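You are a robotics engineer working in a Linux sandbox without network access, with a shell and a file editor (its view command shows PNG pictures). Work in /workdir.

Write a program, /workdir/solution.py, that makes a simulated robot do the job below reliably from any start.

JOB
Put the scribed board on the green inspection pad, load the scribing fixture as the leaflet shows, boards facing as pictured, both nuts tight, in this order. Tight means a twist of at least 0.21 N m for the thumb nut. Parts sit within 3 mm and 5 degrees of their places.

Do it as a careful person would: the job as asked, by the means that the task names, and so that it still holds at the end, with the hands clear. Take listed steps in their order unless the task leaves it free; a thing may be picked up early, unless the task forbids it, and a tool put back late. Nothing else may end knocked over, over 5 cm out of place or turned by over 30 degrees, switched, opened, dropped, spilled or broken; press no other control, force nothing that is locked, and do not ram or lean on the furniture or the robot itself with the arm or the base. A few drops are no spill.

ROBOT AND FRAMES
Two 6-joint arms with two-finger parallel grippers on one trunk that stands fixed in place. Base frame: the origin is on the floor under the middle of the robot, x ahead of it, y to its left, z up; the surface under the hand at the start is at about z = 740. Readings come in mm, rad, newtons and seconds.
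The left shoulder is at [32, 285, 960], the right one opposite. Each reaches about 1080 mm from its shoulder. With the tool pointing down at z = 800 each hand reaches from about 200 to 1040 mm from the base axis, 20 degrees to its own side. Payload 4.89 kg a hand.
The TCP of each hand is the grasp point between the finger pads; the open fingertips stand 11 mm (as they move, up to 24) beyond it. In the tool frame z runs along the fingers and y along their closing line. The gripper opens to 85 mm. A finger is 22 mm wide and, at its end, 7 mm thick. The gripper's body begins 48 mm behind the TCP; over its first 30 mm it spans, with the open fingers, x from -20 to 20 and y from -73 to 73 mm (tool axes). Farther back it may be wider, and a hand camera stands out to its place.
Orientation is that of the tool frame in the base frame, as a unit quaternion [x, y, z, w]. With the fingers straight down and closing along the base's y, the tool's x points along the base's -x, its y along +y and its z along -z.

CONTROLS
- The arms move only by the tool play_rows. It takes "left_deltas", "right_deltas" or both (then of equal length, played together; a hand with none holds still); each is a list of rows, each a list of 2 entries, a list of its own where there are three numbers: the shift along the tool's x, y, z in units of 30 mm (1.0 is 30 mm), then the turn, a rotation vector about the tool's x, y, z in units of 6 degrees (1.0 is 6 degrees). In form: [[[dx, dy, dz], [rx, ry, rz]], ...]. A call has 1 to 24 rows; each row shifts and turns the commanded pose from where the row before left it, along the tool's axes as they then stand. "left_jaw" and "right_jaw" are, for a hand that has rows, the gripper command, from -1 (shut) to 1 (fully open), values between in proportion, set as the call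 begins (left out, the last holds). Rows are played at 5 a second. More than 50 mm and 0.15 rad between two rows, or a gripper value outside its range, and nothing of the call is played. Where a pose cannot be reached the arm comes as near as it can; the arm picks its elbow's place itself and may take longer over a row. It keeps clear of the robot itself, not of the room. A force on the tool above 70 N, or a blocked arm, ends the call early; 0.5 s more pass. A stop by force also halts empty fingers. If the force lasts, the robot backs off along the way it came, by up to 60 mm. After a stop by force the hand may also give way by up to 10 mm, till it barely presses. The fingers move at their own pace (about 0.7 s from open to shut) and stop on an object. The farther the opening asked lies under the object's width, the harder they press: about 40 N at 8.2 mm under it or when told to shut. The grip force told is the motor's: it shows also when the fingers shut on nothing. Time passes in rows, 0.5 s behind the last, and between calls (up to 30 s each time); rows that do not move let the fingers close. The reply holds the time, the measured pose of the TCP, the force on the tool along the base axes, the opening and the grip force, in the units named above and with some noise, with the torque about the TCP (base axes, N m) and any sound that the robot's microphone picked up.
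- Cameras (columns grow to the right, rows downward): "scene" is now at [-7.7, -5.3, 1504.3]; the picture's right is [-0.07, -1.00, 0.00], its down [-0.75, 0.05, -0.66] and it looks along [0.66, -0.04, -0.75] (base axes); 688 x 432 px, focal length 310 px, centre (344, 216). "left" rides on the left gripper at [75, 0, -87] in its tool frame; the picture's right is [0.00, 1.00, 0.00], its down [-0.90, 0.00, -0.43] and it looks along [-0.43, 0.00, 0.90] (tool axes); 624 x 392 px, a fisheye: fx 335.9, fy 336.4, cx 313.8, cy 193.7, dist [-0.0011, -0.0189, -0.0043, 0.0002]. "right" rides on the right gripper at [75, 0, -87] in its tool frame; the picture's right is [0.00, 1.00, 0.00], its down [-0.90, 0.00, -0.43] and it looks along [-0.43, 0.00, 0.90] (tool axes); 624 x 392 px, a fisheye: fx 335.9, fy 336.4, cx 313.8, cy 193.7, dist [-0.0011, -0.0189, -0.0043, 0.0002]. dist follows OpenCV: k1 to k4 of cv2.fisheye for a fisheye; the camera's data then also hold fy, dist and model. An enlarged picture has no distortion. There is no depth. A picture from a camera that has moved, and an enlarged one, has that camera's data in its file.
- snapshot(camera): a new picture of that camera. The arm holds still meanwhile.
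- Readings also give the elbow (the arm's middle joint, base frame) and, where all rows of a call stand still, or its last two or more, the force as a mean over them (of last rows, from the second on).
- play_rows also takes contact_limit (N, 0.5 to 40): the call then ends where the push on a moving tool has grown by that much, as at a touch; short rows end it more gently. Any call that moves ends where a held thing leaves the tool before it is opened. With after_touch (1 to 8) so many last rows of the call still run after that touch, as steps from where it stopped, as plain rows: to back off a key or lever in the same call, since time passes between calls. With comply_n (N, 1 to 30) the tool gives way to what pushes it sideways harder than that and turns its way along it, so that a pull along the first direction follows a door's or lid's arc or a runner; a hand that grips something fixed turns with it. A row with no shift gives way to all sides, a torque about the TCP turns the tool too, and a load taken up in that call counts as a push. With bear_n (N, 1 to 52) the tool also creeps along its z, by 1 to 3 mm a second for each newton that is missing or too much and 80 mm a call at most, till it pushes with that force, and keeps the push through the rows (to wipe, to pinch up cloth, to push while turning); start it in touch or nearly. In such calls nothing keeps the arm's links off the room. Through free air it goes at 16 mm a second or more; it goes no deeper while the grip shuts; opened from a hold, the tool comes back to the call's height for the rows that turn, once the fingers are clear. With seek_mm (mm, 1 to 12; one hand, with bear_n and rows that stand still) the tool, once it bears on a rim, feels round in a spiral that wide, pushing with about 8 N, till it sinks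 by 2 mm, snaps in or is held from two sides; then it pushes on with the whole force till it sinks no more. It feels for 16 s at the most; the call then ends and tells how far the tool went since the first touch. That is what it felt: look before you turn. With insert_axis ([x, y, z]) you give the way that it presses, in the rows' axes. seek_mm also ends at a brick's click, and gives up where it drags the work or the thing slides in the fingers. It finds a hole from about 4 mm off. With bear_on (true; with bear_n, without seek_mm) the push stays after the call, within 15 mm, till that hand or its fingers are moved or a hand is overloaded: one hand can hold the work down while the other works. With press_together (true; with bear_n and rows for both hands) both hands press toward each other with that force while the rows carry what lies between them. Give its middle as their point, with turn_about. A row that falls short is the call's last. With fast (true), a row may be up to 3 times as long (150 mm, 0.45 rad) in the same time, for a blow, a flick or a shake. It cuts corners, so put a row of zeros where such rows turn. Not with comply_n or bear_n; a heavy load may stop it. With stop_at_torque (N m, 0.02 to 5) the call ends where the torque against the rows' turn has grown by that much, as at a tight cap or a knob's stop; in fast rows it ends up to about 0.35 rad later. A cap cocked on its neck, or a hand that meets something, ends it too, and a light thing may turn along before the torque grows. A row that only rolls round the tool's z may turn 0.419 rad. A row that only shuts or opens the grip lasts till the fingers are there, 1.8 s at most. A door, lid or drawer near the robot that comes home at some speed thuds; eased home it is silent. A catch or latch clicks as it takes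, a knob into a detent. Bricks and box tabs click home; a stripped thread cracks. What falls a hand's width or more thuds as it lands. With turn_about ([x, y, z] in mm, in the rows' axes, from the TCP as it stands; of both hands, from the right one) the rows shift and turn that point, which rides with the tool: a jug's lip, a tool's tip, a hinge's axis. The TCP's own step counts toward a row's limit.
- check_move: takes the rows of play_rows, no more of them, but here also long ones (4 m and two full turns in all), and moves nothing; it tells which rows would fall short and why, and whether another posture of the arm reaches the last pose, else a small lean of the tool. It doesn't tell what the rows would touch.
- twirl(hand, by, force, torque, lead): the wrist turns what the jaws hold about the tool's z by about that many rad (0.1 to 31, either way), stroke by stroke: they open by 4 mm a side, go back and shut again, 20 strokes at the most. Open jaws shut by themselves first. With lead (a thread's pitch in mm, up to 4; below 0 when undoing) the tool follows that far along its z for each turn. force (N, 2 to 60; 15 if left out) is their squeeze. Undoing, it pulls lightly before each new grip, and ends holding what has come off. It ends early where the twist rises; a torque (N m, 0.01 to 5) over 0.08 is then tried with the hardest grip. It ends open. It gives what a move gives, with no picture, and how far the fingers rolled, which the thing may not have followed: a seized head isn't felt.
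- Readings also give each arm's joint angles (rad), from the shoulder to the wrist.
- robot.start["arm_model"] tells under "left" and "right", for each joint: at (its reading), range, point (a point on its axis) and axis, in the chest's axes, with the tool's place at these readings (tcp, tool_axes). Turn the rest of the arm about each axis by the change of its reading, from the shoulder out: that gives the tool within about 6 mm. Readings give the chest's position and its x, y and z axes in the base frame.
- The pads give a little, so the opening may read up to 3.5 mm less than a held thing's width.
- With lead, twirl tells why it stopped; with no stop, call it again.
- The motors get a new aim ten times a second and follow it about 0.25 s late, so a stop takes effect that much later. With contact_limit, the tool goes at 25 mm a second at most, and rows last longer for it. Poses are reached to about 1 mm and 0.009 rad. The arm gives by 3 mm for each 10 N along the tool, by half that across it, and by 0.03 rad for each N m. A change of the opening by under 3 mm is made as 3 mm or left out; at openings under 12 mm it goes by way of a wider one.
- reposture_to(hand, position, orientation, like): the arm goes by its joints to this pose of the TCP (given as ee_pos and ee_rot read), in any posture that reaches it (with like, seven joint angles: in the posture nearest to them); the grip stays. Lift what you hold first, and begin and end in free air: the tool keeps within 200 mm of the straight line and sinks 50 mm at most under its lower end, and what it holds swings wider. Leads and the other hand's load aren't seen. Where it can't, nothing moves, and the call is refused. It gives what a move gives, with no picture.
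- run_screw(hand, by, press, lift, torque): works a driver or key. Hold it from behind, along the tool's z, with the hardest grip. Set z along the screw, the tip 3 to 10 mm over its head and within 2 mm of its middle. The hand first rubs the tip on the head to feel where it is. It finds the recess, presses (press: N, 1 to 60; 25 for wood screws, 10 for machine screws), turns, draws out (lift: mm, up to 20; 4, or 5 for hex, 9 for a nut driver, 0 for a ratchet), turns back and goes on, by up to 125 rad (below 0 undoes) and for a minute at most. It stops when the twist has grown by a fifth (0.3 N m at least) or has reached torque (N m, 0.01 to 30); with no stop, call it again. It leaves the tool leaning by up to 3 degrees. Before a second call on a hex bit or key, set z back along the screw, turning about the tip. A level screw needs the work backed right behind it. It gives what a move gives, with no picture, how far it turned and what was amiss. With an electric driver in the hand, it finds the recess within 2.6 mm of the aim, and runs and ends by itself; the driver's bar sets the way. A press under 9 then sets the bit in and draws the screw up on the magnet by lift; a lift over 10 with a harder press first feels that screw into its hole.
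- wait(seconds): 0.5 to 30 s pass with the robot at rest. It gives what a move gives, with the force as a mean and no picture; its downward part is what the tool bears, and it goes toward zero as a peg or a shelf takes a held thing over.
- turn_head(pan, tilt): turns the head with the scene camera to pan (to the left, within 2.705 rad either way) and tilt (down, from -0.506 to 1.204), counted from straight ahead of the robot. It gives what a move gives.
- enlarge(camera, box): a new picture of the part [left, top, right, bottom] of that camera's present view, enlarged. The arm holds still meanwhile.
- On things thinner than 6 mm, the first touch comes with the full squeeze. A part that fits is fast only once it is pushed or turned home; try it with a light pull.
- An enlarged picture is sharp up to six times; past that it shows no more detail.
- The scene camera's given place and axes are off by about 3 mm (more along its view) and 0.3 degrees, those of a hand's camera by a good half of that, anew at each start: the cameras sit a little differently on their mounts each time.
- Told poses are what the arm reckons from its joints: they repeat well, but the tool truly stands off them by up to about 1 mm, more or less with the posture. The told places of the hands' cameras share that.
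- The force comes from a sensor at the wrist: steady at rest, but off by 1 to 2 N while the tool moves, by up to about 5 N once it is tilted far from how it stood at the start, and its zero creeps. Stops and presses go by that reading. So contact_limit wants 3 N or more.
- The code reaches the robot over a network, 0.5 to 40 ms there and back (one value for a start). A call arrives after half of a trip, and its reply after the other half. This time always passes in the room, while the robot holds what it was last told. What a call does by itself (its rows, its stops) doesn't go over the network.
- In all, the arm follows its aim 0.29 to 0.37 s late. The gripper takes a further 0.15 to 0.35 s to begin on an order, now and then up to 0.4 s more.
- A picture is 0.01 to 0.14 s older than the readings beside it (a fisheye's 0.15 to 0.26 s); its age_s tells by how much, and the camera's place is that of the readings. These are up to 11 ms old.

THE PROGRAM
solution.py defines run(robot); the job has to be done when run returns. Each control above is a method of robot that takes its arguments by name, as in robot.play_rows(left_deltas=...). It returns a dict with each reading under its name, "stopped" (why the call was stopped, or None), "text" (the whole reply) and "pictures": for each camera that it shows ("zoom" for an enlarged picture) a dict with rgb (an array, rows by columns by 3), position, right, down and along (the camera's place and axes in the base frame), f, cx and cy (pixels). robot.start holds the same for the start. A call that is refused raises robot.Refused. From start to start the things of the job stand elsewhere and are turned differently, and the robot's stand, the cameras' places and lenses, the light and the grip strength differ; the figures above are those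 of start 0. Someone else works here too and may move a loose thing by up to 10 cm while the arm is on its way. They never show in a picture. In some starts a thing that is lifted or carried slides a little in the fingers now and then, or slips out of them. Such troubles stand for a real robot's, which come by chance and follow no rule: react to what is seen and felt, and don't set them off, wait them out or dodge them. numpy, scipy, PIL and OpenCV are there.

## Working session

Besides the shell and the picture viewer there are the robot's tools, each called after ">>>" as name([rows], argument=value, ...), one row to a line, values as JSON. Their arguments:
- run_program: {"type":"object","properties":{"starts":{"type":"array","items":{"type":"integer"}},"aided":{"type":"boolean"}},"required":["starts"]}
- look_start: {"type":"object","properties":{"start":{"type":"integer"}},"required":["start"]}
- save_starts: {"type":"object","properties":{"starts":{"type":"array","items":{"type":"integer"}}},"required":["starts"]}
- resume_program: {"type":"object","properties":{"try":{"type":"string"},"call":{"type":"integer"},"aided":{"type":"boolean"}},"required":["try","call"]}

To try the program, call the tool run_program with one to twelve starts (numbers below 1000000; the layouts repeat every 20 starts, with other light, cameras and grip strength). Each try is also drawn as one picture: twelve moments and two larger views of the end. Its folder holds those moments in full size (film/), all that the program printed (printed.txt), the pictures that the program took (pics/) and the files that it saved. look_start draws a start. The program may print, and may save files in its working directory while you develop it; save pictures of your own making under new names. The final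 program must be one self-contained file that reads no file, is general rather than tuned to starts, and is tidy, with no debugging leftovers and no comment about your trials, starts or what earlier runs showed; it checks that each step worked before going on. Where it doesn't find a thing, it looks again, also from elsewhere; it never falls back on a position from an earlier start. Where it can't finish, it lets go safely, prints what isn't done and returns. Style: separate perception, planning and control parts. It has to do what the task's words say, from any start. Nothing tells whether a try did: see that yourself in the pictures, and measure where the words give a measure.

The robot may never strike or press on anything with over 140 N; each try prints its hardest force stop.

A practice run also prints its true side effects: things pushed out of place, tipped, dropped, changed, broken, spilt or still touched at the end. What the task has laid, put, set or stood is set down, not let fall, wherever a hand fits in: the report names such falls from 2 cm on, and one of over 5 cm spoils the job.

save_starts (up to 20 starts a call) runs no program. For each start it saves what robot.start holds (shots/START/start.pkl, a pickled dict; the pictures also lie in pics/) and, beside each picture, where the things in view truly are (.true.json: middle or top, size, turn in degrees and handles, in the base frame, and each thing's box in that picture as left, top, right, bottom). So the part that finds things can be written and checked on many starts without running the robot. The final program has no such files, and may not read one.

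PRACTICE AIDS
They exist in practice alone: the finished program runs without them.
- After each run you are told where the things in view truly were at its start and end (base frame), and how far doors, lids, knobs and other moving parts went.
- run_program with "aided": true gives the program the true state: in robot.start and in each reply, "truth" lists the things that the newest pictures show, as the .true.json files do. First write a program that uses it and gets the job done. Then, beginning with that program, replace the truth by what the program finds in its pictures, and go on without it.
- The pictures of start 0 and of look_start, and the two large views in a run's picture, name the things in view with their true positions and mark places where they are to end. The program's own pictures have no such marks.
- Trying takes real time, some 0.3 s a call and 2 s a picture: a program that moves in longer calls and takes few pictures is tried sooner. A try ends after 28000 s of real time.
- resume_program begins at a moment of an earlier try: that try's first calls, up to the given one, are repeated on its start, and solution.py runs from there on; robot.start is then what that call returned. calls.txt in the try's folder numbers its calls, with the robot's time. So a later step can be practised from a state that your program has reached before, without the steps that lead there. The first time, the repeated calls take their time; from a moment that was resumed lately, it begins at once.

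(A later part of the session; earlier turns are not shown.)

```bash
cd /workdir && cat src/10_geometry.py src/20_perception.py | head -560
```

```text
"""Unload the scribed board and load the scribing fixture as its leaflet shows.

Order of work: scribed board to the green pad, six copper boards into the nests
(large copper field toward the fence), two locating pins into the bushes, the
window mask over pins and studs, two thumb nuts screwed tight.

Lengths are in mm and angles in rad. A pose is a 4 x 4 matrix. The frame of a
part lies in the middle of its top face, with z up.
"""
from collections import namedtuple
from functools import lru_cache
from itertools import product

import cv2
import numpy as np
from scipy.optimize import least_squares
from scipy.spatial.transform import Rotation

# =============================================================================
# Geometry: poses and the dimensions of the things
# =============================================================================

# The table's height, and the field in which things are sought.
TABLE_Z, FIELD_X, FIELD_Y = 740.0, (330.0, 1020.0), (-590.0, 590.0)

# In the tool frame: the gripper's body and the hand's camera, as low and high corners.
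BODY_BOXES = [((-20, -73, -78), (20, 73, -48)), ((-42, -73, -160), (42, 73, -78))]
CAMERA_BOX = ((20, -30, -130), (100, 30, -70))
FINGER_HALF_WIDTH = 11.0
# Balls that enclose fingers, body and camera, and the wrist's housings.
HAND_BALLS = ((0, 0, 15), (0, 55, -50), (0, -55, -50), (75, 0, -85), (0, 0, -140), (0, 0, -240))
HAND_RADII, WRIST_RADIUS = (35, 25, 25, 32, 60, 65), 65
POINT_DOWN = np.diag([-1.0, 1.0, -1.0, 1.0])

# The fixture's frame lies level with the nests' tops, x toward the fence.
NEST_HEIGHT = 24.0
BASE_HALF, BASE_TOP = (80.0, 138.0), -10.0
NESTS = [(x, y) for x in (36.0, -36.0) for y in (-64.0, 0.0, 64.0)]
NEST_HALF = (23.0, 11.0)
NEST_DOTS = np.array([(x + d, y, 0.0) for x, y in NESTS for d in (-14, 0, 14)])
GUIDE_PINS = [(x + i * a, y + j * b) for x, y in NESTS for a, b in ((29, 13), (21, 21))
              for i in (-1, 1) for j in (-1, 1)]
GUIDE_TOP = 4.0
BUSHES, BUSH_RADIUS, BUSH_TOP = [(-52.0, 113.0), (52.0, -113.0)], 9.0, 2.0
STUDS, STUD_TOP, SPACER_RADIUS, SPACER_TOP = [(0.0, 113.0), (0.0, -113.0)], 22.0, 8.0, 5.0
FENCE_X, FENCE_TOP = (80.0, 92.0), 26.0

# From the fixture: the table's edges, and the walls behind and to the left of it.
TABLE_X, TABLE_Y, WALL_X, WALL_Y = (-465.0, 330.0), (-575.0, 610.0), 335.0, 615.0

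# The leaflet leans back somewhere behind this line of the fixture's frame.
LEAFLET_FOOT, LEAFLET_SLOPE, LEAFLET_SPAN, LEAFLET_HEIGHT = 108.0, 0.5, (-225.0, 340.0), 270.0

BOARD_HALF, BOARD_THICKNESS = (27.0, 19.0), 1.6
BOARD_COPPER = [(13.0, 0.0, 11.0, 16.0)] + [(-14.0, y, 10.0, 3.5) for y in (-12.5, 0, 12.5)]
SCRIBED_COPPER = [(x, y, 6.0, 6.5) for x in (-18, 0, 18) for y in (-9.5, 9.5)]
FEED_HEIGHT, PAD_HEIGHT, PAD_HALF = 18.0, 2.0, (45.0, 75.0)

PIN_RADIUS, PIN_LENGTH, PIN_CHAMFER = 5.0, 44.0, 1.5
HOLDER_HALF, HOLDER_HEIGHT, HOLDER_FLOOR, HOLDER_HOLES = (95.0, 22.5), 16.0, 4.0, (27.0, 72.0)

MASK_HALF, MASK_HEIGHT, MASK_SEAT = (70.0, 130.0), 6.3, 8.3
MASK_WINDOWS = [(x, y, 17.0, 15.0) for x, y in NESTS]
MASK_HOLES = [(x, y, 5.5) for x, y in BUSHES] + [(x, y, 4.25) for x, y in STUDS]
HANDLE_HALF, HANDLE_HEIGHT = (6.0, 32.0), 23.7

NUT_RADIUS, NUT_HEIGHT, NUT_RIM, NUT_BORE = 13.8, 14.6, 10.0, 3.25
BOSS_RADIUS, THREAD_PITCH = 7.0, 1.0


def pose(position=(0.0, 0.0, 0.0), yaw=0.0, turn=None):
    """Pose at a position, turned about z or by a rotation vector."""
    matrix = np.eye(4)
    matrix[:3, :3] = Rotation.from_rotvec([0, 0, yaw] if turn is None else turn).as_matrix()
    matrix[:3, 3] = position
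    return matrix


def inverse(frame):
    return np.linalg.inv(frame)


def apply(frame, points):
    return np.asarray(points, float) @ frame[:3, :3].T + frame[:3, 3]


def shifted(frame, shift):
    """The pose moved along the base axes."""
    return pose(shift) @ frame


def raised(frame, height):
    return shifted(frame, (0, 0, height))


def turn_between(first, second):
    """Rotation vector, in base axes, from the first pose to the second."""
    return Rotation.from_matrix(second[:3, :3] @ first[:3, :3].T).as_rotvec()


def yaw_of(frame):
    """Turn about the vertical that is left when the tilt is taken out."""
    return float(np.arctan2(frame[1, 0] - frame[0, 1], frame[0, 0] + frame[1, 1]))


def tilt_of(frame):
    return float(np.arccos(np.clip(frame[2, 2], -1, 1)))


def levelled(frame):
    return pose(frame[:3, 3], yaw_of(frame))


def righted(pin):
    """The same pin with its upper end as its top, and its y level."""
    if pin[2, 2] < 0:
        pin = pin @ pose((0, 0, -PIN_LENGTH), turn=(np.pi, 0, 0))
    return pin @ pose(yaw=np.arctan2(-pin[2, 1], -pin[2, 0]))


def distance(first, second):
    """Level distance between two poses."""
    return float(np.linalg.norm(first[:2, 3] - second[:2, 3]))


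def wrap(angle):
    return (angle + np.pi) % (2 * np.pi) - np.pi


def corners(half_x, half_y, heights=(0.0,)):
    return np.array([(i * half_x, j * half_y, z) for i in (-1, 1) for j in (-1, 1) for z in heights])


def tip_reach(opening):
    """How far the fingertips stand beyond the TCP; they swing on 57 mm links."""
    return np.sqrt(57.15 ** 2 - (opening / 2 - 6.0) ** 2) - 33.0


def finger_boxes(opening):
    """Boxes in the tool frame that enclose the fingers, from their tips back."""
    tip, inner = tip_reach(opening), opening / 2
    boxes = []
    for half_width, thickness, start, end in ((11, 7.5, tip - 6, tip), (11, 11, tip - 12, tip - 5),
                                              (11, 14, tip - 40, tip - 11), (20, 34, -48, tip - 38)):
        boxes.append(((-half_width, inner, start), (half_width, inner + thickness, end)))
        boxes.append(((-half_width, -inner - thickness, start), (half_width, -inner, end)))
    return boxes


# =============================================================================
# Perception: pictures in, poses out
# =============================================================================

TABLE_COLOUR = np.array([124.0, 129.0, 139.0])
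HUES = {"copper": (5, 30, 0.38), "brass": (31, 66, 0.45), "green": (95, 165, 0.28),
        "blue": (200, 240, 0.36)}

Match = namedtuple("Match", "score pose")
Fit = namedtuple("Fit", "pose support visible")
Edges = namedtuple("Edges", "points along outward channel sign")


def camera_pose(picture):
    frame = pose(picture["position"])
    frame[:3, :3] = np.column_stack([picture["right"], picture["down"], picture["along"]])
    return frame


def to_pixels(lens, local):
    """Pixels of points given in a camera's frame, through its own lens."""
    x, y, z = np.moveaxis(local, -1, 0)
    if lens.get("model") == "fisheye":
        radius = np.maximum(np.hypot(x, y), 1e-9)
        angle = np.arctan2(radius, z)
        scale = angle * np.polyval([*lens["dist"][::-1], 1.0], angle ** 2) / radius
    else:
        scale = 1.0 / np.maximum(z, 1e-3)
    return np.stack([lens["cx"] + lens["f"] * x * scale,
                     lens["cy"] + lens.get("fy", lens["f"]) * y * scale], -1)


def sample(image, pixels, outside=None):
    """Image values at the pixels; beyond the image, the given value or the nearest."""
    if not pixels.size:
        return np.zeros(pixels.shape[:-1])
    pixels = pixels.astype(np.float32)
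    return cv2.remap(image, pixels[..., 0], pixels[..., 1], cv2.INTER_LINEAR, borderValue=outside or 0,
                     borderMode=cv2.BORDER_REPLICATE if outside is None else cv2.BORDER_CONSTANT)


def white_balance(picture):
    """Channel gains that give the table top its known colour."""
    grid = np.mgrid[330:760:6, -520:520:6]
    table = np.stack([grid[0], grid[1], np.full(grid[0].shape, TABLE_Z)], -1)
    pixels = to_pixels(picture, apply(inverse(camera_pose(picture)), table))
    colours = sample(picture["rgb"], pixels, 0).reshape(-1, 3).astype(float)
    colours = colours[(colours.min(1) > 55) & (colours.min(1) > 0.72 * colours.max(1))]
    return TABLE_COLOUR / np.median(colours, axis=0)


class View:
    """A white-balanced picture with the pose of its camera."""

    def __init__(self, picture, gains, mount=np.eye(4), tool=None, opening=None):
        self.lens = picture
        self.told = camera_pose(picture)
        self.pose = self.told @ mount
        self.tool, self.opening = tool, opening
        self.rgb = cv2.GaussianBlur((picture["rgb"] * gains).astype(np.float32), (0, 0), 0.8)
        self._channels = {}

    @property
    def eye(self):
        return self.pose[:3, 3]

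    def project(self, points):
        return to_pixels(self.lens, apply(inverse(self.pose), points))

    def scale(self, point):
        """Pixels per mm at a point."""
        return self.lens["f"] / max(apply(inverse(self.pose), point)[2], 1.0)

    def at_height(self, point, z):
        """The point of height z on the same line of sight."""
        ray = point - self.eye
        return self.eye + ray * (z - self.eye[2]) / ray[2]

    def sees(self, points):
        """Which points are in the picture and not behind the hand's own gripper."""
        pixels = self.project(points)
        height, width = self.rgb.shape[:2]
        seen = np.all((pixels > 4) & (pixels < (width - 5, height - 5)), axis=-1)
        if self.tool is not None:
            eye = apply(inverse(self.tool), self.eye)
            rays = apply(inverse(self.tool), points) - eye + 1e-9
            for low, high in np.array(BODY_BOXES + finger_boxes(self.opening)):
                first, second = (low - (1.5, 0.5, 1.5) - eye) / rays, (high + (1.5, 0.5, 1.5) - eye) / rays
                enter = np.minimum(first, second).max(-1)
                seen &= ~((enter < np.maximum(first, second).min(-1)) & (enter < 1))
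        return seen

    def channel(self, name):
        if name not in self._channels:
            self._channels[name] = self._make_channel(name).astype(np.float32)
        return self._channels[name]

    def _make_channel(self, name):
        red, green, blue = np.moveaxis(self.rgb, -1, 0)
        if name in HUES:
            low, high, least = HUES[name]
            hue, saturation, value = np.moveaxis(cv2.cvtColor(self.rgb, cv2.COLOR_RGB2HSV), -1, 0)
            return (hue > low) & (hue < high) & (saturation > least) & (value > 40)
        if name == "gleam":
            scale = self.scale(self.at_height(self.eye + self.pose[:3, 2], TABLE_Z))
            wide, narrow = (cv2.getStructuringElement(cv2.MORPH_ELLIPSE, (int(mm * scale) | 1,) * 2) for mm in (11, 6))
            return (np.minimum(cv2.morphologyEx(self.channel("grey"), cv2.MORPH_TOPHAT, wide) / 50, 1) *
                    (1 - cv2.dilate(self.channel("copper"), narrow)))
        return {"grey": lambda: (red + green + blue) / 3, "white": lambda: blue,
                "yellowness": lambda: (red + green) / 2 - blue, "blueness": lambda: blue - red,
                "greenness": lambda: green - (red + blue) / 2,
                "dark": lambda: np.clip((120 - self.channel("grey")) / 40, 0, 1)}[name]()

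    def gradient(self, name, blur):
        """A channel's smoothed gradient, evened out so that faint edges count nearly as strong ones do."""
        if (name, blur) not in self._channels:
            slopes = blur * np.dstack(np.gradient(cv2.GaussianBlur(self.channel(name), (0, 0), blur))[::-1])
            size = np.linalg.norm(slopes, axis=-1, keepdims=True)
            self._channels[name, blur] = (slopes / (size + (4 if name == "grey" else 12))).astype(np.float32)
        return self._channels[name, blur]

    def rectify(self, name, frame, half, step):
        """A channel on the x-y plane of a frame; rows run along x, columns along y."""
        counts = np.round(np.array(half) / step).astype(int)
        grid = np.mgrid[-counts[0]:counts[0] + 1, -counts[1]:counts[1] + 1] * step
        points = np.stack([grid[0], grid[1], np.zeros(grid[0].shape)], -1)
        image = self.channel(name)
        blur = 0.4 * step * self.scale(frame[:3, 3])
        if blur > 1:
            image = cv2.GaussianBlur(image, (0, 0), blur)
        outside = TABLE_COLOUR.mean() if name == "grey" else 0.0
        return sample(image, self.project(apply(frame, points)), outside), points


# ---- Finding things: patterns matched in rectified pictures ------------------

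Pattern = namedtuple("Pattern", "channel radius step yaws least regions")


def in_rectangles(x, y, rectangles, margin=0.0):
    return np.any([(abs(x - cx) < hx + margin) & (abs(y - cy) < hy + margin)
                   for cx, cy, hx, hy in rectangles], axis=0)


def board_regions(copper):
    def regions(x, y):
        field = in_rectangles(x, y, copper)
        return field, in_rectangles(x, y, [(0, 0, *BOARD_HALF)], 1.0) & ~field
    return regions


def slab_regions(half, margin, holes=()):
    def regions(x, y):
        solid = in_rectangles(x, y, [(0, 0, *half)])
        if holes:
            solid &= ~in_rectangles(x, y, holes)
        return solid, in_rectangles(x, y, [(0, 0, *half)], margin) & ~solid
    return regions


def fixture_regions(x, y):
    nests = in_rectangles(x, y, [(*nest, *NEST_HALF) for nest in NESTS])
    return in_rectangles(x, y, [(0, 0, *BASE_HALF)], -8.0) & ~nests, nests


def nut_regions(x, y):
    radius = np.hypot(x, y)
    return (radius > 5) & (radius < NUT_RADIUS), (radius > NUT_RADIUS + 6) & (radius < 24)


def pin_regions(x, y):
    return (abs(x) < 19) & (abs(y) < 2.5), (abs(x) < 19) & (abs(y) > 4.5) & (abs(y) < 7)


def head_regions(x, y):
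    radius = np.hypot(x, y)
    return radius < 3.2, (radius > 5.2) & (radius < 8)


def degrees(start, stop, step):
    return np.radians(np.arange(start, stop, step))


FIXTURE_PATTERN = Pattern("dark", 160, 2.0, degrees(-45, 46, 3), 0.6, fixture_regions)
PAD_PATTERN = Pattern("green", 105, 2.0, degrees(-90, 90, 5), 0.5, slab_regions(PAD_HALF, 10))
MASK_PATTERN = Pattern("blue", 165, 2.0, degrees(-90, 90, 2), 0.55,
                       slab_regions(MASK_HALF, 10, MASK_WINDOWS))
HOLDER_PATTERN = Pattern("grey", 115, 1.5, degrees(0, 180, 2), 42, slab_regions(HOLDER_HALF, 10))
BOARD_PATTERN = Pattern("copper", 35, 1.0, degrees(0, 360, 4), 0.5, board_regions(BOARD_COPPER))
SCRIBED_PATTERN = Pattern("copper", 35, 1.0, degrees(-90, 90, 4), 0.5, board_regions(SCRIBED_COPPER))
NUT_PATTERN = Pattern("brass", 25, 1.0, [0.0], 0.6, nut_regions)
PIN_PATTERN = Pattern("gleam", 21, 0.75, degrees(0, 180, 5), 0.5, pin_regions)
HEAD_PATTERN = Pattern("gleam", 8, 0.5, [0.0], 0.4, head_regions)


def match(view, pattern, centre, half, apart):
    """Places on a level plane where the pattern fits, best first.

    The score is the channel's mean inside the pattern less its mean around it.
    """
    frame = pose(centre)
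    image, points = view.rectify(pattern.channel, frame, np.add(half, (pattern.radius,) * 2),
                                 pattern.step)
    count = int(round(pattern.radius / pattern.step))
    u, v = np.mgrid[-count:count + 1, -count:count + 1] * pattern.step
    points = points[count:-count, count:-count]
    scores, yaws = np.full(points.shape[:2], -np.inf), np.zeros(points.shape[:2])
    for yaw in pattern.yaws:
        c, s = np.cos(yaw), np.sin(yaw)
        inside, around = pattern.regions(c * u + s * v, c * v - s * u)
        weights = (inside / inside.sum() - around / around.sum()).astype(np.float32)
        score = cv2.matchTemplate(image, weights, cv2.TM_CCORR)
        yaws[score > scores] = yaw
        scores = np.maximum(scores, score)
    found = []
    while scores.max() > pattern.least:
        best = np.unravel_index(scores.argmax(), scores.shape)
        near = np.linalg.norm(points - points[best], axis=-1)
        top = (near < 4 * pattern.step) & (scores > 0.98 * scores[best])
        found.append(Match(scores[best], pose(apply(frame, points[top].mean(0)), yaws[best])))
        scores[near < apart] = -np.inf
    return found


def shown_on_leaflet(view, point, fixture):
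    """Whether the line of sight to a point passes where the leaflet may stand."""
    eye, target = apply(inverse(fixture), [view.eye, point]) + (0, 0, NEST_HEIGHT)
    before, behind = (p[0] - LEAFLET_FOOT - LEAFLET_SLOPE * p[2] for p in (eye, target))
    if before >= 0 or behind <= 0:
        return False
    crossing = eye + (target - eye) * before / (before - behind)
    return LEAFLET_SPAN[0] < crossing[1] < LEAFLET_SPAN[1] and crossing[2] < LEAFLET_HEIGHT


# ---- Measuring things: outlines fitted to the edges in pictures --------------

def line_edges(start, end, outward, channel, sign, spacing):
    """Edge points on a line; with sign 1 the channel falls outward, with 0 either way."""
    start, end = np.array(start, float), np.array(end, float)
    length = np.linalg.norm(end - start)
    shares = np.linspace(1.2 / length, 1 - 1.2 / length, max(2, int(length / spacing)))[:, None]
    ones = np.ones_like(shares)
    return Edges(start + shares * (end - start), ones * (end - start) / length,
                 ones * np.array(outward, float), channel, sign)


def rectangle_edges(rectangle, channel, sign, spacing):
    x, y, hx, hy = rectangle
    return ([line_edges((x + i * hx, y - hy, 0), (x + i * hx, y + hy, 0), (i, 0, 0), channel, sign, spacing)
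             for i in (-1, 1)] +
            [line_edges((x - hx, y + j * hy, 0), (x + hx, y + j * hy, 0), (0, j, 0), channel, sign, spacing)
             for j in (-1, 1)])


def arc_edges(centre, radius, channel, sign, count, middle=0.0, half_span=np.pi):
    angles = middle + half_span * (2 * (np.arange(count) + 0.5) / count - 1)
    outward = np.stack([np.cos(angles), np.sin(angles), np.zeros(count)], -1)
    return Edges(np.add(centre, radius * outward), np.cross((0, 0, 1.0), outward), outward, channel, sign)


def cylinder_edges(eye, radius, top, bottom, channel, sign, spacing):
    """Outline of a cylinder about z as seen from an eye: upper end, lower end and sides."""
    facing = np.arctan2(eye[1], eye[0])
    grazing = np.arccos(min(radius / max(np.hypot(eye[0], eye[1]), 1e-6), 1.0))
    edges = []
    for end, way in ((top, 1), (bottom, -1)):
        in_sight = way * (eye[2] - end) > 0
        middle, half_span = (facing + np.pi, np.pi - grazing) if in_sight else (facing, grazing)
        count = int(2 * half_span * radius / spacing) * int(in_sight or grazing > 1.0)
        arc = arc_edges((0, 0, end), radius, channel, sign, count, middle, half_span)
        edges.append(arc._replace(outward=arc.outward + (0, 0, way)))
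    for angle in (facing - grazing, facing + grazing) * int(grazing > 1.0):
        side = np.array([np.cos(angle), np.sin(angle), 0.0])
        edges.append(line_edges(radius * side + (0, 0, top), radius * side + (0, 0, bottom),
                                side, channel, sign, spacing))
    return edges


def only(edges, keep):
    return edges._replace(points=edges.points[keep], along=edges.along[keep], outward=edges.outward[keep])


def board_outline(copper):
    edges = [e for field in copper for e in rectangle_edges(field, "white", -1, 2.0)]
    return lambda eye: edges


def holder_outline(eye):
    return rectangle_edges((0, 0, *HOLDER_HALF), "grey", 1, 3.0)


def pad_outline(eye):
    return rectangle_edges((0, 0, *PAD_HALF), "greenness", 1, 3.0)


def mask_outline(eye):
    """Edges of the mask's top face that hide what lies below them, as seen from the eye."""
    edges = rectangle_edges((0, 0, *MASK_HALF), "blueness", 1, 4.0)
    edges += [e for window in MASK_WINDOWS for e in rectangle_edges(window, "blueness", -1, 3.0)]
    edges += [arc_edges((x, y, 0), radius, "blueness", -1, 16) for x, y, radius in MASK_HOLES]
    clean = []
    for e in edges:
        rays = eye - e.points
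        behind_handle = e.points + rays * (HANDLE_HEIGHT / rays[:, 2:])
        hidden = np.any([in_rectangles(*(e.points + share * (behind_handle - e.points))[:, :2].T,
                                       [(0, 0, *HANDLE_HALF)], 1.5) for share in np.linspace(0, 1, 6)], axis=0)
        clean.append(only(e, (e.sign * np.sum(rays * e.outward, -1) < 0) & ~hidden))
    return clean


def clear_of(edges, eye, radius, top, bottom):
    """The edge points whose line of sight misses a cylinder about z."""
    kept = []
    for e in edges:
        rays = (eye - e.points) / np.linalg.norm(eye - e.points, axis=1, keepdims=True)
        x, y, z = (e.points + np.arange(-28.0, 28.0, 1.0)[:, None, None] * rays).T
        kept.append(only(e, ~np.any((np.hypot(x, y) < radius) & (z < top) & (z > bottom), axis=1)))
    return kept


def nut_outline(eye):
    """The knurled rim and the boss under it, with the bore of the end that faces the eye."""
    rim, boss = (NUT_RADIUS, -0.4, -NUT_RIM), (BOSS_RADIUS, -NUT_RIM, -NUT_HEIGHT)
    edges = (clear_of(cylinder_edges(eye, *rim, "yellowness", 1, 1.2), eye, *boss) +
             clear_of(cylinder_edges(eye, *boss, "yellowness", 1, 1.2), eye, *rim))
    aside = np.hypot(*eye[:2])
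    if abs(eye[2]) > 0.4 * aside:
        edges.append(arc_edges((0, 0, -NUT_HEIGHT * (eye[2] < 0)), NUT_BORE, "yellowness", -1, 30))
    return edges


def standing_pin_outline(eye):
    """The chamfered head and the upper flanks; the mirror-like rest shows no dependable edges."""
    return ([arc_edges((0, 0, -PIN_CHAMFER), PIN_RADIUS, "grey", 0, 36),
             arc_edges((0, 0, 0), PIN_RADIUS - PIN_CHAMFER, "grey", 0, 36)] +
            cylinder_edges(eye, PIN_RADIUS, -PIN_CHAMFER, -28.0, "grey", 0, 2.0)[2:])


def lying_pin_outline(eye):
    """The flanks, and the near side of the rims at both ends."""
    ends = -PIN_CHAMFER, PIN_CHAMFER - PIN_LENGTH
    rims = [arc_edges((0, 0, end), PIN_RADIUS, "grey", 0, 16, np.arctan2(eye[1], eye[0]), 1.0) for end in ends]
    return ([rim._replace(outward=rim.outward + (0, 0, 5)) for rim in rims] +
            cylinder_edges(eye, PIN_RADIUS, *ends, "grey", 0, 1.5)[2:])


def outline_in_view(view, frame, outline):
    """The points of an outline that a view can show, and which of all points they are.

    With them come their pixels, the outward normals in the picture, their channels and signs.
    """
    parts = [e for e in outline(apply(inverse(frame), view.eye)) if len(e.points)]
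    points, along, outward = (np.vstack([e[k] for e in parts]) for k in range(3))
    names = np.concatenate([[e.channel] * len(e.points) for e in parts])
    signs = np.concatenate([[e.sign] * len(e.points) for e in parts])
    seen = view.sees(apply(frame, points))
    points, along, outward, names, signs = (a[seen] for a in (points, along, outward, names, signs))
    pixels = view.project(apply(frame, points))
    normals = (view.project(apply(frame, points + 0.05 * along)) - pixels)[:, ::-1] * (1, -1)
    normals /= np.linalg.norm(normals, axis=1, keepdims=True) + 1e-12
    normals *= np.sign(np.sum(normals * (view.project(apply(frame, points + 0.05 * outward)) - pixels), 1))[:, None]
    return seen, points, pixels, normals, names, signs


def find_edge_points(view, frame, outline, reach):
    """Search the picture across each visible outline point for its edge.

    Returns which points are visible and, for those, the points, the pixels found,
    the normals in the picture, the edges' signs and which of them have an edge.
    """
    seen, points, pixels, normals, names, signs = outline_in_view(view, frame, outline)
    tangents = normals[:, ::-1] * (1, -1)
    span = int(np.ceil(reach * view.scale(frame[:3, 3]))) + 2
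    steps = np.arange(-span - 1, span + 2)
    profiles = np.zeros((len(points), len(steps)))
    for name in set(names):
        rows = names == name
        for aside in (-2, 0, 2):
            middle = pixels[rows] + aside * tangents[rows]
            profiles[rows] += sample(view.channel(name), middle[:, None] + steps[:, None] * normals[rows, None]) / 3
    slopes = profiles[:, :-2] - profiles[:, 2:]
    slopes = np.where(signs[:, None] == 0, abs(slopes), slopes * signs[:, None])
    peaks = (slopes[:, 1:-1] >= slopes[:, :-2]) & (slopes[:, 1:-1] >= slopes[:, 2:])
    merit = peaks * slopes[:, 1:-1] * np.exp(-(steps[2:-2] / span) ** 2)
    best, rows = merit.argmax(1) + 1, np.arange(len(points))
    before, peak, after = slopes[rows, best - 1], slopes[rows, best], slopes[rows, best + 1]
    offsets = steps[best + 1] + np.clip(0.5 * (before - after) / (before - 2 * peak + after - 1e-9), -1, 1)
    found = (merit.max(1, initial=0) > 0) & (peak > np.where(signs == 0, 3.0, 6.0))
    return seen, points, pixels + offsets[:, None] * normals, normals, signs, found


def fit_outline(views, outline, start, freedom, reaches):
    """Move a pose till its outline lies on the edges in the pictures.

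    freedom gives how far the pose may be off at the start: shifts along and
    turns about its own axes. Support is the share of the visible outline with an edge.
    """
    freedom = np.append(freedom, 0.5)
    change, support = np.zeros(7), 0.0

    def placed(values):
        return start @ pose(values[:3], turn=values[3:6])

    for reach in reaches:
        searches = [(view, *find_edge_points(view, placed(change), outline, reach)) for view in views]
        found = np.concatenate([search[-1] for search in searches])
        if found.sum() < 15:
            return Fit(start, 0.0, 0.0)
        pixel = 1.0 / np.mean([view.scale(start[:3, 3]) for view in views])

        def misses(values):
```

```bash
cd /workdir && cat src/10_geometry.py src/20_perception.py | tail -n +560
```

```text
        def misses(values):
            frame = placed(values)
            return pixel * np.concatenate(
                [np.sum((view.project(apply(frame, points)) - pixels) * normals, 1) + signs * values[6]
                 for view, _, points, pixels, normals, signs, _ in searches])[found]

        width = max(0.2 * reach, 0.7 * pixel)
        for _ in range(4):
            miss = misses(change)
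            slopes = np.column_stack([(misses(change + step) - miss) / 1e-5 for step in 1e-5 * np.eye(7)])
            weights = 1.0 / (1.0 + (miss / width) ** 2) ** 2 / (3 * width) ** 2
            normal = slopes.T @ (slopes * weights[:, None]) + np.diag(freedom ** -2.0)
            change = change - np.linalg.solve(normal, slopes.T @ (weights * miss) + change / freedom ** 2)
        support = np.sum(abs(misses(change)) < max(0.25, 1.2 * pixel)) / len(found)
    return Fit(placed(change), float(support), np.mean([search[1].mean() for search in searches]))


def sweep(views, outline, middle, attitudes, places, cell):
    """Slide an outline over the pictures; for each attitude its best pose, the best of all first.

    middle is the point of the part that is tried round each of the places.
    """
    shifts = np.mgrid[-5:6, -5:6].reshape(2, -1).T * cell
    centres = places[:, None] + np.pad(shifts, ((0, 0), (0, 1)))
    moves = [view.project(centres) - view.project(places)[:, None] for view in views]
    results = []
    for attitude in attitudes:
        frame = attitude @ pose(-middle)
        scores, count = np.zeros(centres.shape[:2]), 0
        for view, move in zip(views, moves):
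            seen, points, _, normals, names, signs = outline_in_view(view, shifted(frame, places.mean(0)), outline)
            count += len(seen)
            every = slice(None, None, len(points) // 70 + 1)
            if len(points):
                pixels = view.project(apply(frame, points[every]) + places[:, None])[:, None] + move[:, :, None]
                blur = round(0.6 * cell * view.scale(places.mean(0)), 1)
                slopes = sample(view.gradient(names[0], blur), pixels.reshape(scores.size, -1, 2))
                falls = -np.einsum("ijk,jk->ij", slopes, normals[every].astype(np.float32))
                falls = np.where(signs[every] == 0, abs(falls), falls * signs[every])
                scores += falls.mean(1).reshape(scores.shape) * len(points)
        best = np.unravel_index(scores.argmax(), scores.shape)
        results.append(Match(scores[best] / count, shifted(frame, centres[best])))
    return sorted(results, key=lambda result: -result.score)


def locate_fixture(view, rough):
    """The fixture's pose as one close view shows it, or None."""
    pattern = FIXTURE_PATTERN._replace(step=1.0, yaws=yaw_of(rough) + degrees(-4, 5, 1), least=0.4)
    return next((found.pose for found in match(view, pattern, rough[:3, 3], (30, 30), 100)), None)


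def find_dots(view, fixture):
    """The nests' dark dots that this view shows: their indices and their pixels."""
    indices, pixels = [], []
    for index in np.flatnonzero(view.sees(apply(fixture, NEST_DOTS))):
        frame = fixture @ pose(NEST_DOTS[index])
        patch, points = view.rectify("grey", frame, (6.0, 6.0), 0.15)
        level = np.median(patch)
        darkest = np.unravel_index(cv2.GaussianBlur(patch, (0, 0), 5).argmin(), patch.shape)
        radius = np.linalg.norm(points - points[darkest], axis=-1)
        ring = patch[(radius > 2.2) & (radius < 3.0)]
        if (abs(points[darkest]).max() > 3.8 or patch[darkest] > 0.7 * level or
                ring.min() < 0.8 * level or level < 90):
            continue
        weights = np.clip(0.9 * ring.mean() - patch, 0, None) * (radius < 2.2)
        indices.append(index)
        pixels.append(view.project(apply(frame, np.tensordot(weights, points, 2) / weights.sum())))
    return np.array(indices, int), np.array(pixels).reshape(-1, 2)


def calibrate(sightings, fixture):
    """Camera mounting error and fixture pose from the dots in several views.

    The fixture's height is taken as given, and the arm may be a little off in each view.
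    Returns both and the typical miss in mm.
    """
    def unpack(values):
        return (pose(values[:3], turn=values[3:6]),
                fixture @ pose((values[6], values[7], 0), turn=values[8:11]))

    def misses(values):
        mount, frame = unpack(values)
        rows = []
        for (view, indices, pixels), error in zip(sightings, values[11:].reshape(-1, 6)):
            local = apply(inverse(view.told @ mount) @ frame @ pose(error[:3], turn=error[3:]), NEST_DOTS[indices])
            rows.append((to_pixels(view.lens, local) - pixels) / view.scale(frame[:3, 3]))
        return np.concatenate(rows).ravel()

    spread = np.array([2, 2, 3, 0.003, 0.003, 0.003, 20, 20, 0.002, 0.002, 0.2] +
                      [0.25, 0.25, 0.25, 0.001, 0.001, 0.001] * len(sightings))
    values = least_squares(lambda v: np.append(np.arcsinh(misses(v) / 0.1), v / spread), np.zeros(len(spread)),
                           x_scale=spread).x
    return (*unpack(values), float(np.median(abs(misses(values)))))


# ---- The kinds of things -----------------------------------------------------

def attitudes(most, step, yaws=(0,)):
    """Turns that spread a part's z evenly within an angle of the vertical; all in degrees."""
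    turns = [(0.0, 0.0, 0.0)]
    for tilt in degrees(step, most + 1, step):
        ways = np.linspace(0, 2 * np.pi, int(360 * np.sin(tilt) / step) + 1, endpoint=False)
        turns += [(tilt * np.cos(way), tilt * np.sin(way), 0.0) for way in ways]
    return [pose(turn=turn) @ pose(yaw=np.radians(yaw)) for turn in turns for yaw in yaws]


# size: half extents and height; heights: over the table, where its top is likely to be;
# support: the least share of its outline that has to show; twins: the turns about z that
# leave it the same; attitudes: how it may lie after a fall, from its pattern's pose.
Kind = namedtuple("Kind", "name pattern outline size heights support twins attitudes")

HALF_TURNS, ANY_TURN = (0.0, np.pi), tuple(degrees(0, 360, 5))
BOARD = Kind("copper board", BOARD_PATTERN, board_outline(BOARD_COPPER), (*BOARD_HALF, BOARD_THICKNESS),
             (FEED_HEIGHT + 1.6, 3.0, NEST_HEIGHT + 4.0, 11.0), 0.7, (0.0,),
             attitudes(48, 16, (-9, 0, 9, 171, 180, 189)))
SCRIBED = Kind("scribed board", SCRIBED_PATTERN, board_outline(SCRIBED_COPPER), BOARD.size,
               (NEST_HEIGHT + 1.6, 3.0, 15.0), 0.7, HALF_TURNS, attitudes(48, 16, (-9, 0, 9, 90)))
PIN = Kind("locating pin", PIN_PATTERN, standing_pin_outline, (PIN_RADIUS, PIN_RADIUS, PIN_LENGTH),
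           (10.0,), 0.5, ANY_TURN,
           [pose(yaw=yaw) @ pose(turn=(0, tilt, 0)) for yaw in degrees(-15, 16, 5) for tilt in degrees(45, 136, 15)])
MASK = Kind("window mask", MASK_PATTERN, mask_outline, (*MASK_HALF, MASK_HEIGHT),
            (MASK_HEIGHT, 20.0, 35.0), 0.6, HALF_TURNS, attitudes(28, 7, (-6, -3, 0, 3, 6)))
NUT = Kind("thumb nut", NUT_PATTERN, nut_outline, (NUT_RADIUS, NUT_RADIUS, NUT_HEIGHT),
           (NUT_HEIGHT + 3.0, NUT_HEIGHT + 14.0, 45.0), 0.5, ANY_TURN, attitudes(180, 18))
HOLDER = Kind("pin holder", HOLDER_PATTERN, holder_outline, (*HOLDER_HALF, HOLDER_HEIGHT),
              (HOLDER_HEIGHT,), 0.8, HALF_TURNS, [])
PAD = Kind("inspection pad", PAD_PATTERN, pad_outline, (*PAD_HALF, PAD_HEIGHT), (PAD_HEIGHT,), 0.5, HALF_TURNS, [])
KINDS = (BOARD, SCRIBED, PIN, MASK, NUT, HOLDER, PAD)

# How far a pose may be off before a fit: shifts along its axes, turns about them.
ON_TABLE = (3.0, 3.0, 0.5, 0.003, 0.003, 0.05)
NEARBY = (2.0, 2.0, 4.0, 0.03, 0.03, 0.05)
ANYHOW = (4.0, 4.0, 8.0, 0.2, 0.2, 0.1)
SLIDING = (0.5, 1.0, 5.0, 0.01, 0.01, 0.01)
ROLLING = (0.5, 2.0, 2.0, 0.05, 0.005, 0.001)

# The support from which a fit needs no second thought, overrides an earlier one, or is worth a closer look.
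SURE, CLEAR, DOUBTFUL = 0.85, 0.8, 0.4
# The tilts from which a part counts as askew, and a pin as lying.
ASKEW, LYING = 0.07, 0.3


def box_points(kind, frame, margin=7.0):
    """Corners of a box round a part."""
    half_x, half_y, height = kind.size
    return apply(frame, corners(half_x + margin, half_y + margin, (margin, -height - margin)))


def middle_of(kind, frame=np.eye(4)):
    return apply(frame, (0, 0, -kind.size[2] / 2))


def outline_of(kind, frame):
    return lying_pin_outline if kind is PIN and tilt_of(frame) > LYING else kind.outline


def steel_share(view, pin):
    """The share of a lying pin's face that is grey and the same all along it; none if it runs on past an end."""
    x, y, _ = apply(inverse(pin), view.eye)
    depths = np.append(np.arange(4, PIN_LENGTH - 3, 1.5), (-5, PIN_LENGTH + 5))
    angle, depth = np.meshgrid(np.arctan2(y, x) + np.linspace(-0.9, 0.9, 9), depths)
    points = apply(pin, np.stack([PIN_RADIUS * np.cos(angle), PIN_RADIUS * np.sin(angle), -depth], -1))
    colours = sample(view.rgb, view.project(points))
    grey = colours.mean(-1)
    plain = (abs(grey / np.median(grey, axis=0) - 1) < 0.15) & (np.ptp(colours, axis=-1) < 0.2 * grey)
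    return np.mean(plain[:-2] | ~view.sees(points[:-2])) * (plain[-2:].mean(1).max() < 0.8)


def fit_part(views, kind, start, freedom, reaches):
    return fit_outline(views, outline_of(kind, start), start, freedom, reaches)


def fit_pin(views, expected, freedom):
    """The two rims of a pin's head are easily taken for each other, so the fit starts from several places."""
    best = Fit(expected, 0.0, 0.0)
    for shift in product(*[(0.0, -1.3, 1.3) if free >= 1 else (0.0,) for free in freedom[:3]]):
        if best.support < 0.7:
            fit = fit_part(views, PIN, expected @ pose(shift), freedom, (3, 2, 1, 0.5))
            best = fit if fit.support > best.support + 0.03 else best
    return best


def measure(view, kind, expected, guided=False):
    """The pose of a part that should be near the expected one, or None.

    A pin shows too little to tell all of its pose: it either rests on something
    or, guided by the fingers or a bush, can only be off along its length.
    """
    if kind is PIN:
        fit = fit_pin([view], expected, SLIDING if guided else ROLLING if tilt_of(expected) > LYING else ON_TABLE)
    else:
        fit = fit_part([view], kind, expected, NEARBY, (2, 1, 0.5))
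        if fit.support < SURE or tilt_of(inverse(expected) @ fit.pose) > 0.03:
            wider = fit_part([view], kind, expected, ANYHOW, (6, 4, 2, 2, 1, 1, 0.5))
            fit = wider if wider.support > fit.support + 0.03 else fit
    return fit.pose if fit.support >= kind.support else None


def explain(views, view, kind, hint):
    """The best fit for a pattern found in one of the views: lying level if it does, else anyhow."""
    def starts():
        if kind is not PIN:
            for height in kind.heights:
                yield pose(view.at_height(hint[:3, 3], TABLE_Z + height), yaw_of(hint))
        cell = max(1.5, 0.035 * kind.size[1])
        places = np.array([view.at_height(hint[:3, 3], z) for z in np.arange(TABLE_Z + 2, TABLE_Z + 52, 2.5 * cell)])
        turns = [pose(yaw=yaw_of(hint)) @ turn for turn in kind.attitudes]
        outline = lying_pin_outline if kind is PIN else kind.outline
        for found in sweep(views, outline, middle_of(kind), turns, places, cell)[:8]:
            yield found.pose

    best = Fit(hint, 0.0, 0.0)
    for start in starts():
        fit = fit_part(views, kind, start, ANYHOW if kind.attitudes else ON_TABLE, (4, 3, 2, 1, 0.6))
        if kind is PIN:
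            steel = np.mean([steel_share(other, fit.pose) for other in views]) > 0.87
            fit = Fit(righted(fit.pose), min(1.35 * fit.support, 1.0) * steel, fit.visible)
        if TABLE_Z - 6 < middle_of(kind, fit.pose)[2] < TABLE_Z + 70:
            best = max(best, fit._replace(support=fit.support * min(fit.visible / 0.75, 1)), key=lambda f: f.support)
        if best.support > 0.92:
            break
    return best


def covers(view, kind, part, hint):
    """Whether a part accounts for a pattern found in a view."""
    middle = middle_of(kind, part)
    offset = apply(inverse(part), view.at_height(hint[:3, 3], middle[2])) - middle_of(kind)
    return np.all(abs(offset) < np.array(kind.size) * (1, 1, 0.5) + 5)


def on_bench(view, frame, fixture):
    """Whether something seen can be a real thing on this table."""
    x, y = frame[:2, 3] - fixture[:2, 3]
    return (TABLE_X[0] + 25 < x < TABLE_X[1] - 25 and TABLE_Y[0] + 25 < y < TABLE_Y[1] - 25 and
            not shown_on_leaflet(view, frame[:3, 3], fixture))


def is_decoy(view, kind, hint, fixture):
    """Whether a pattern is a picture on the leaflet, a brass bush or the steel of fence or studs."""
    def on_fixture(height):
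        return apply(inverse(fixture), view.at_height(hint[:3, 3], fixture[2, 3] + height))[:2]

    steel = [(np.mean(FENCE_X), 0, 14, BASE_HALF[1])] + [(*stud, 9, 9) for stud in STUDS]
    return (not on_bench(view, hint, fixture) or
            kind is NUT and in_rectangles(*on_fixture(BUSH_TOP), [(*bush, 8, 8) for bush in BUSHES]) or
            kind is PIN and in_rectangles(*on_fixture(STUD_TOP / 2), steel))


def recognise(views, kind, centre, half, fixture):
    """Fits, the best first, for whatever looks like a part of this kind round a place."""
    level, apart = (*centre[:2], TABLE_Z + kind.heights[0]), max(1.4 * min(kind.size[:2]), 12)
    lenient = kind.pattern._replace(least=kind.pattern.least / 2)
    hints = [(found, view) for view in views for found in match(view, lenient, level, (half, half), apart)[:12]]
    fits, doubts = [], 0
    for (_, hint), view in sorted(hints, key=lambda pair: -pair[0].score):
        if (doubts < 8 and view.sees(hint[:3, 3]) and not is_decoy(view, kind, hint, fixture) and
                not any(covers(view, kind, fit.pose, hint) for fit in fits)):
            fits.append(explain(views, view, kind, hint))
            doubts += fits[-1].support < kind.support
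    return sorted(fits, key=lambda fit: -fit.support)


def pin_heads(views, centre, half, fixture):
    """Poses at which two views agree on a small bright disc, as high as an upright pin's head."""
    level = (*centre[:2], TABLE_Z + PIN_LENGTH)
    sight_lines = [[np.array([view.at_height(found.pose[:3, 3], level[2] + rise) for rise in range(-3, 32)])
                    for found in match(view, HEAD_PATTERN, level, (half, half), 8)[:15]] for view in views[:2]]
    heads = []
    for first, second in product(*sight_lines):
        gaps = np.linalg.norm(first - second, axis=1)
        head = pose((first + second)[gaps.argmin()] / 2)
        if (gaps.min() < 1.2 and on_bench(views[0], head, fixture) and
                all(distance(head, fixture @ pose((*stud, 0))) > 8 for stud in STUDS)):
            heads.append(head)
    return heads


def standing_pins(views, guesses, holders=()):
    """Fits for pins that stand about where they are guessed to be, or in the holes of a holder."""
    holes = [pose(apply(holder, (side * along, 0, HOLDER_FLOOR + PIN_LENGTH - HOLDER_HEIGHT)))
             for holder in holders for side in (-1, 1) for along in HOLDER_HOLES]
    fits = ([fit_part(views, PIN, hole, (1, 1, 1, 0.02, 0.02, 0.001), (2, 1, 0.6)) for hole in holes] +
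            [fit_pin(views, levelled(guess), (2, 2, 3, 0.02, 0.02, 0.001))
             for guess in guesses if tilt_of(guess) < LYING])
    return [fit for fit in fits if fit.visible > 0.5]


def scan(views, kind, centre, half, fixture, guesses=()):
    """Fits, the best first, for parts of a kind round a place, however they stand or lie."""
    fits = recognise(views, kind, centre, half, fixture)
    if kind is PIN:
        fits += standing_pins(views, [*guesses, *pin_heads(views, centre, half, fixture)])
    return sorted(fits, key=lambda fit: -fit.support)
```

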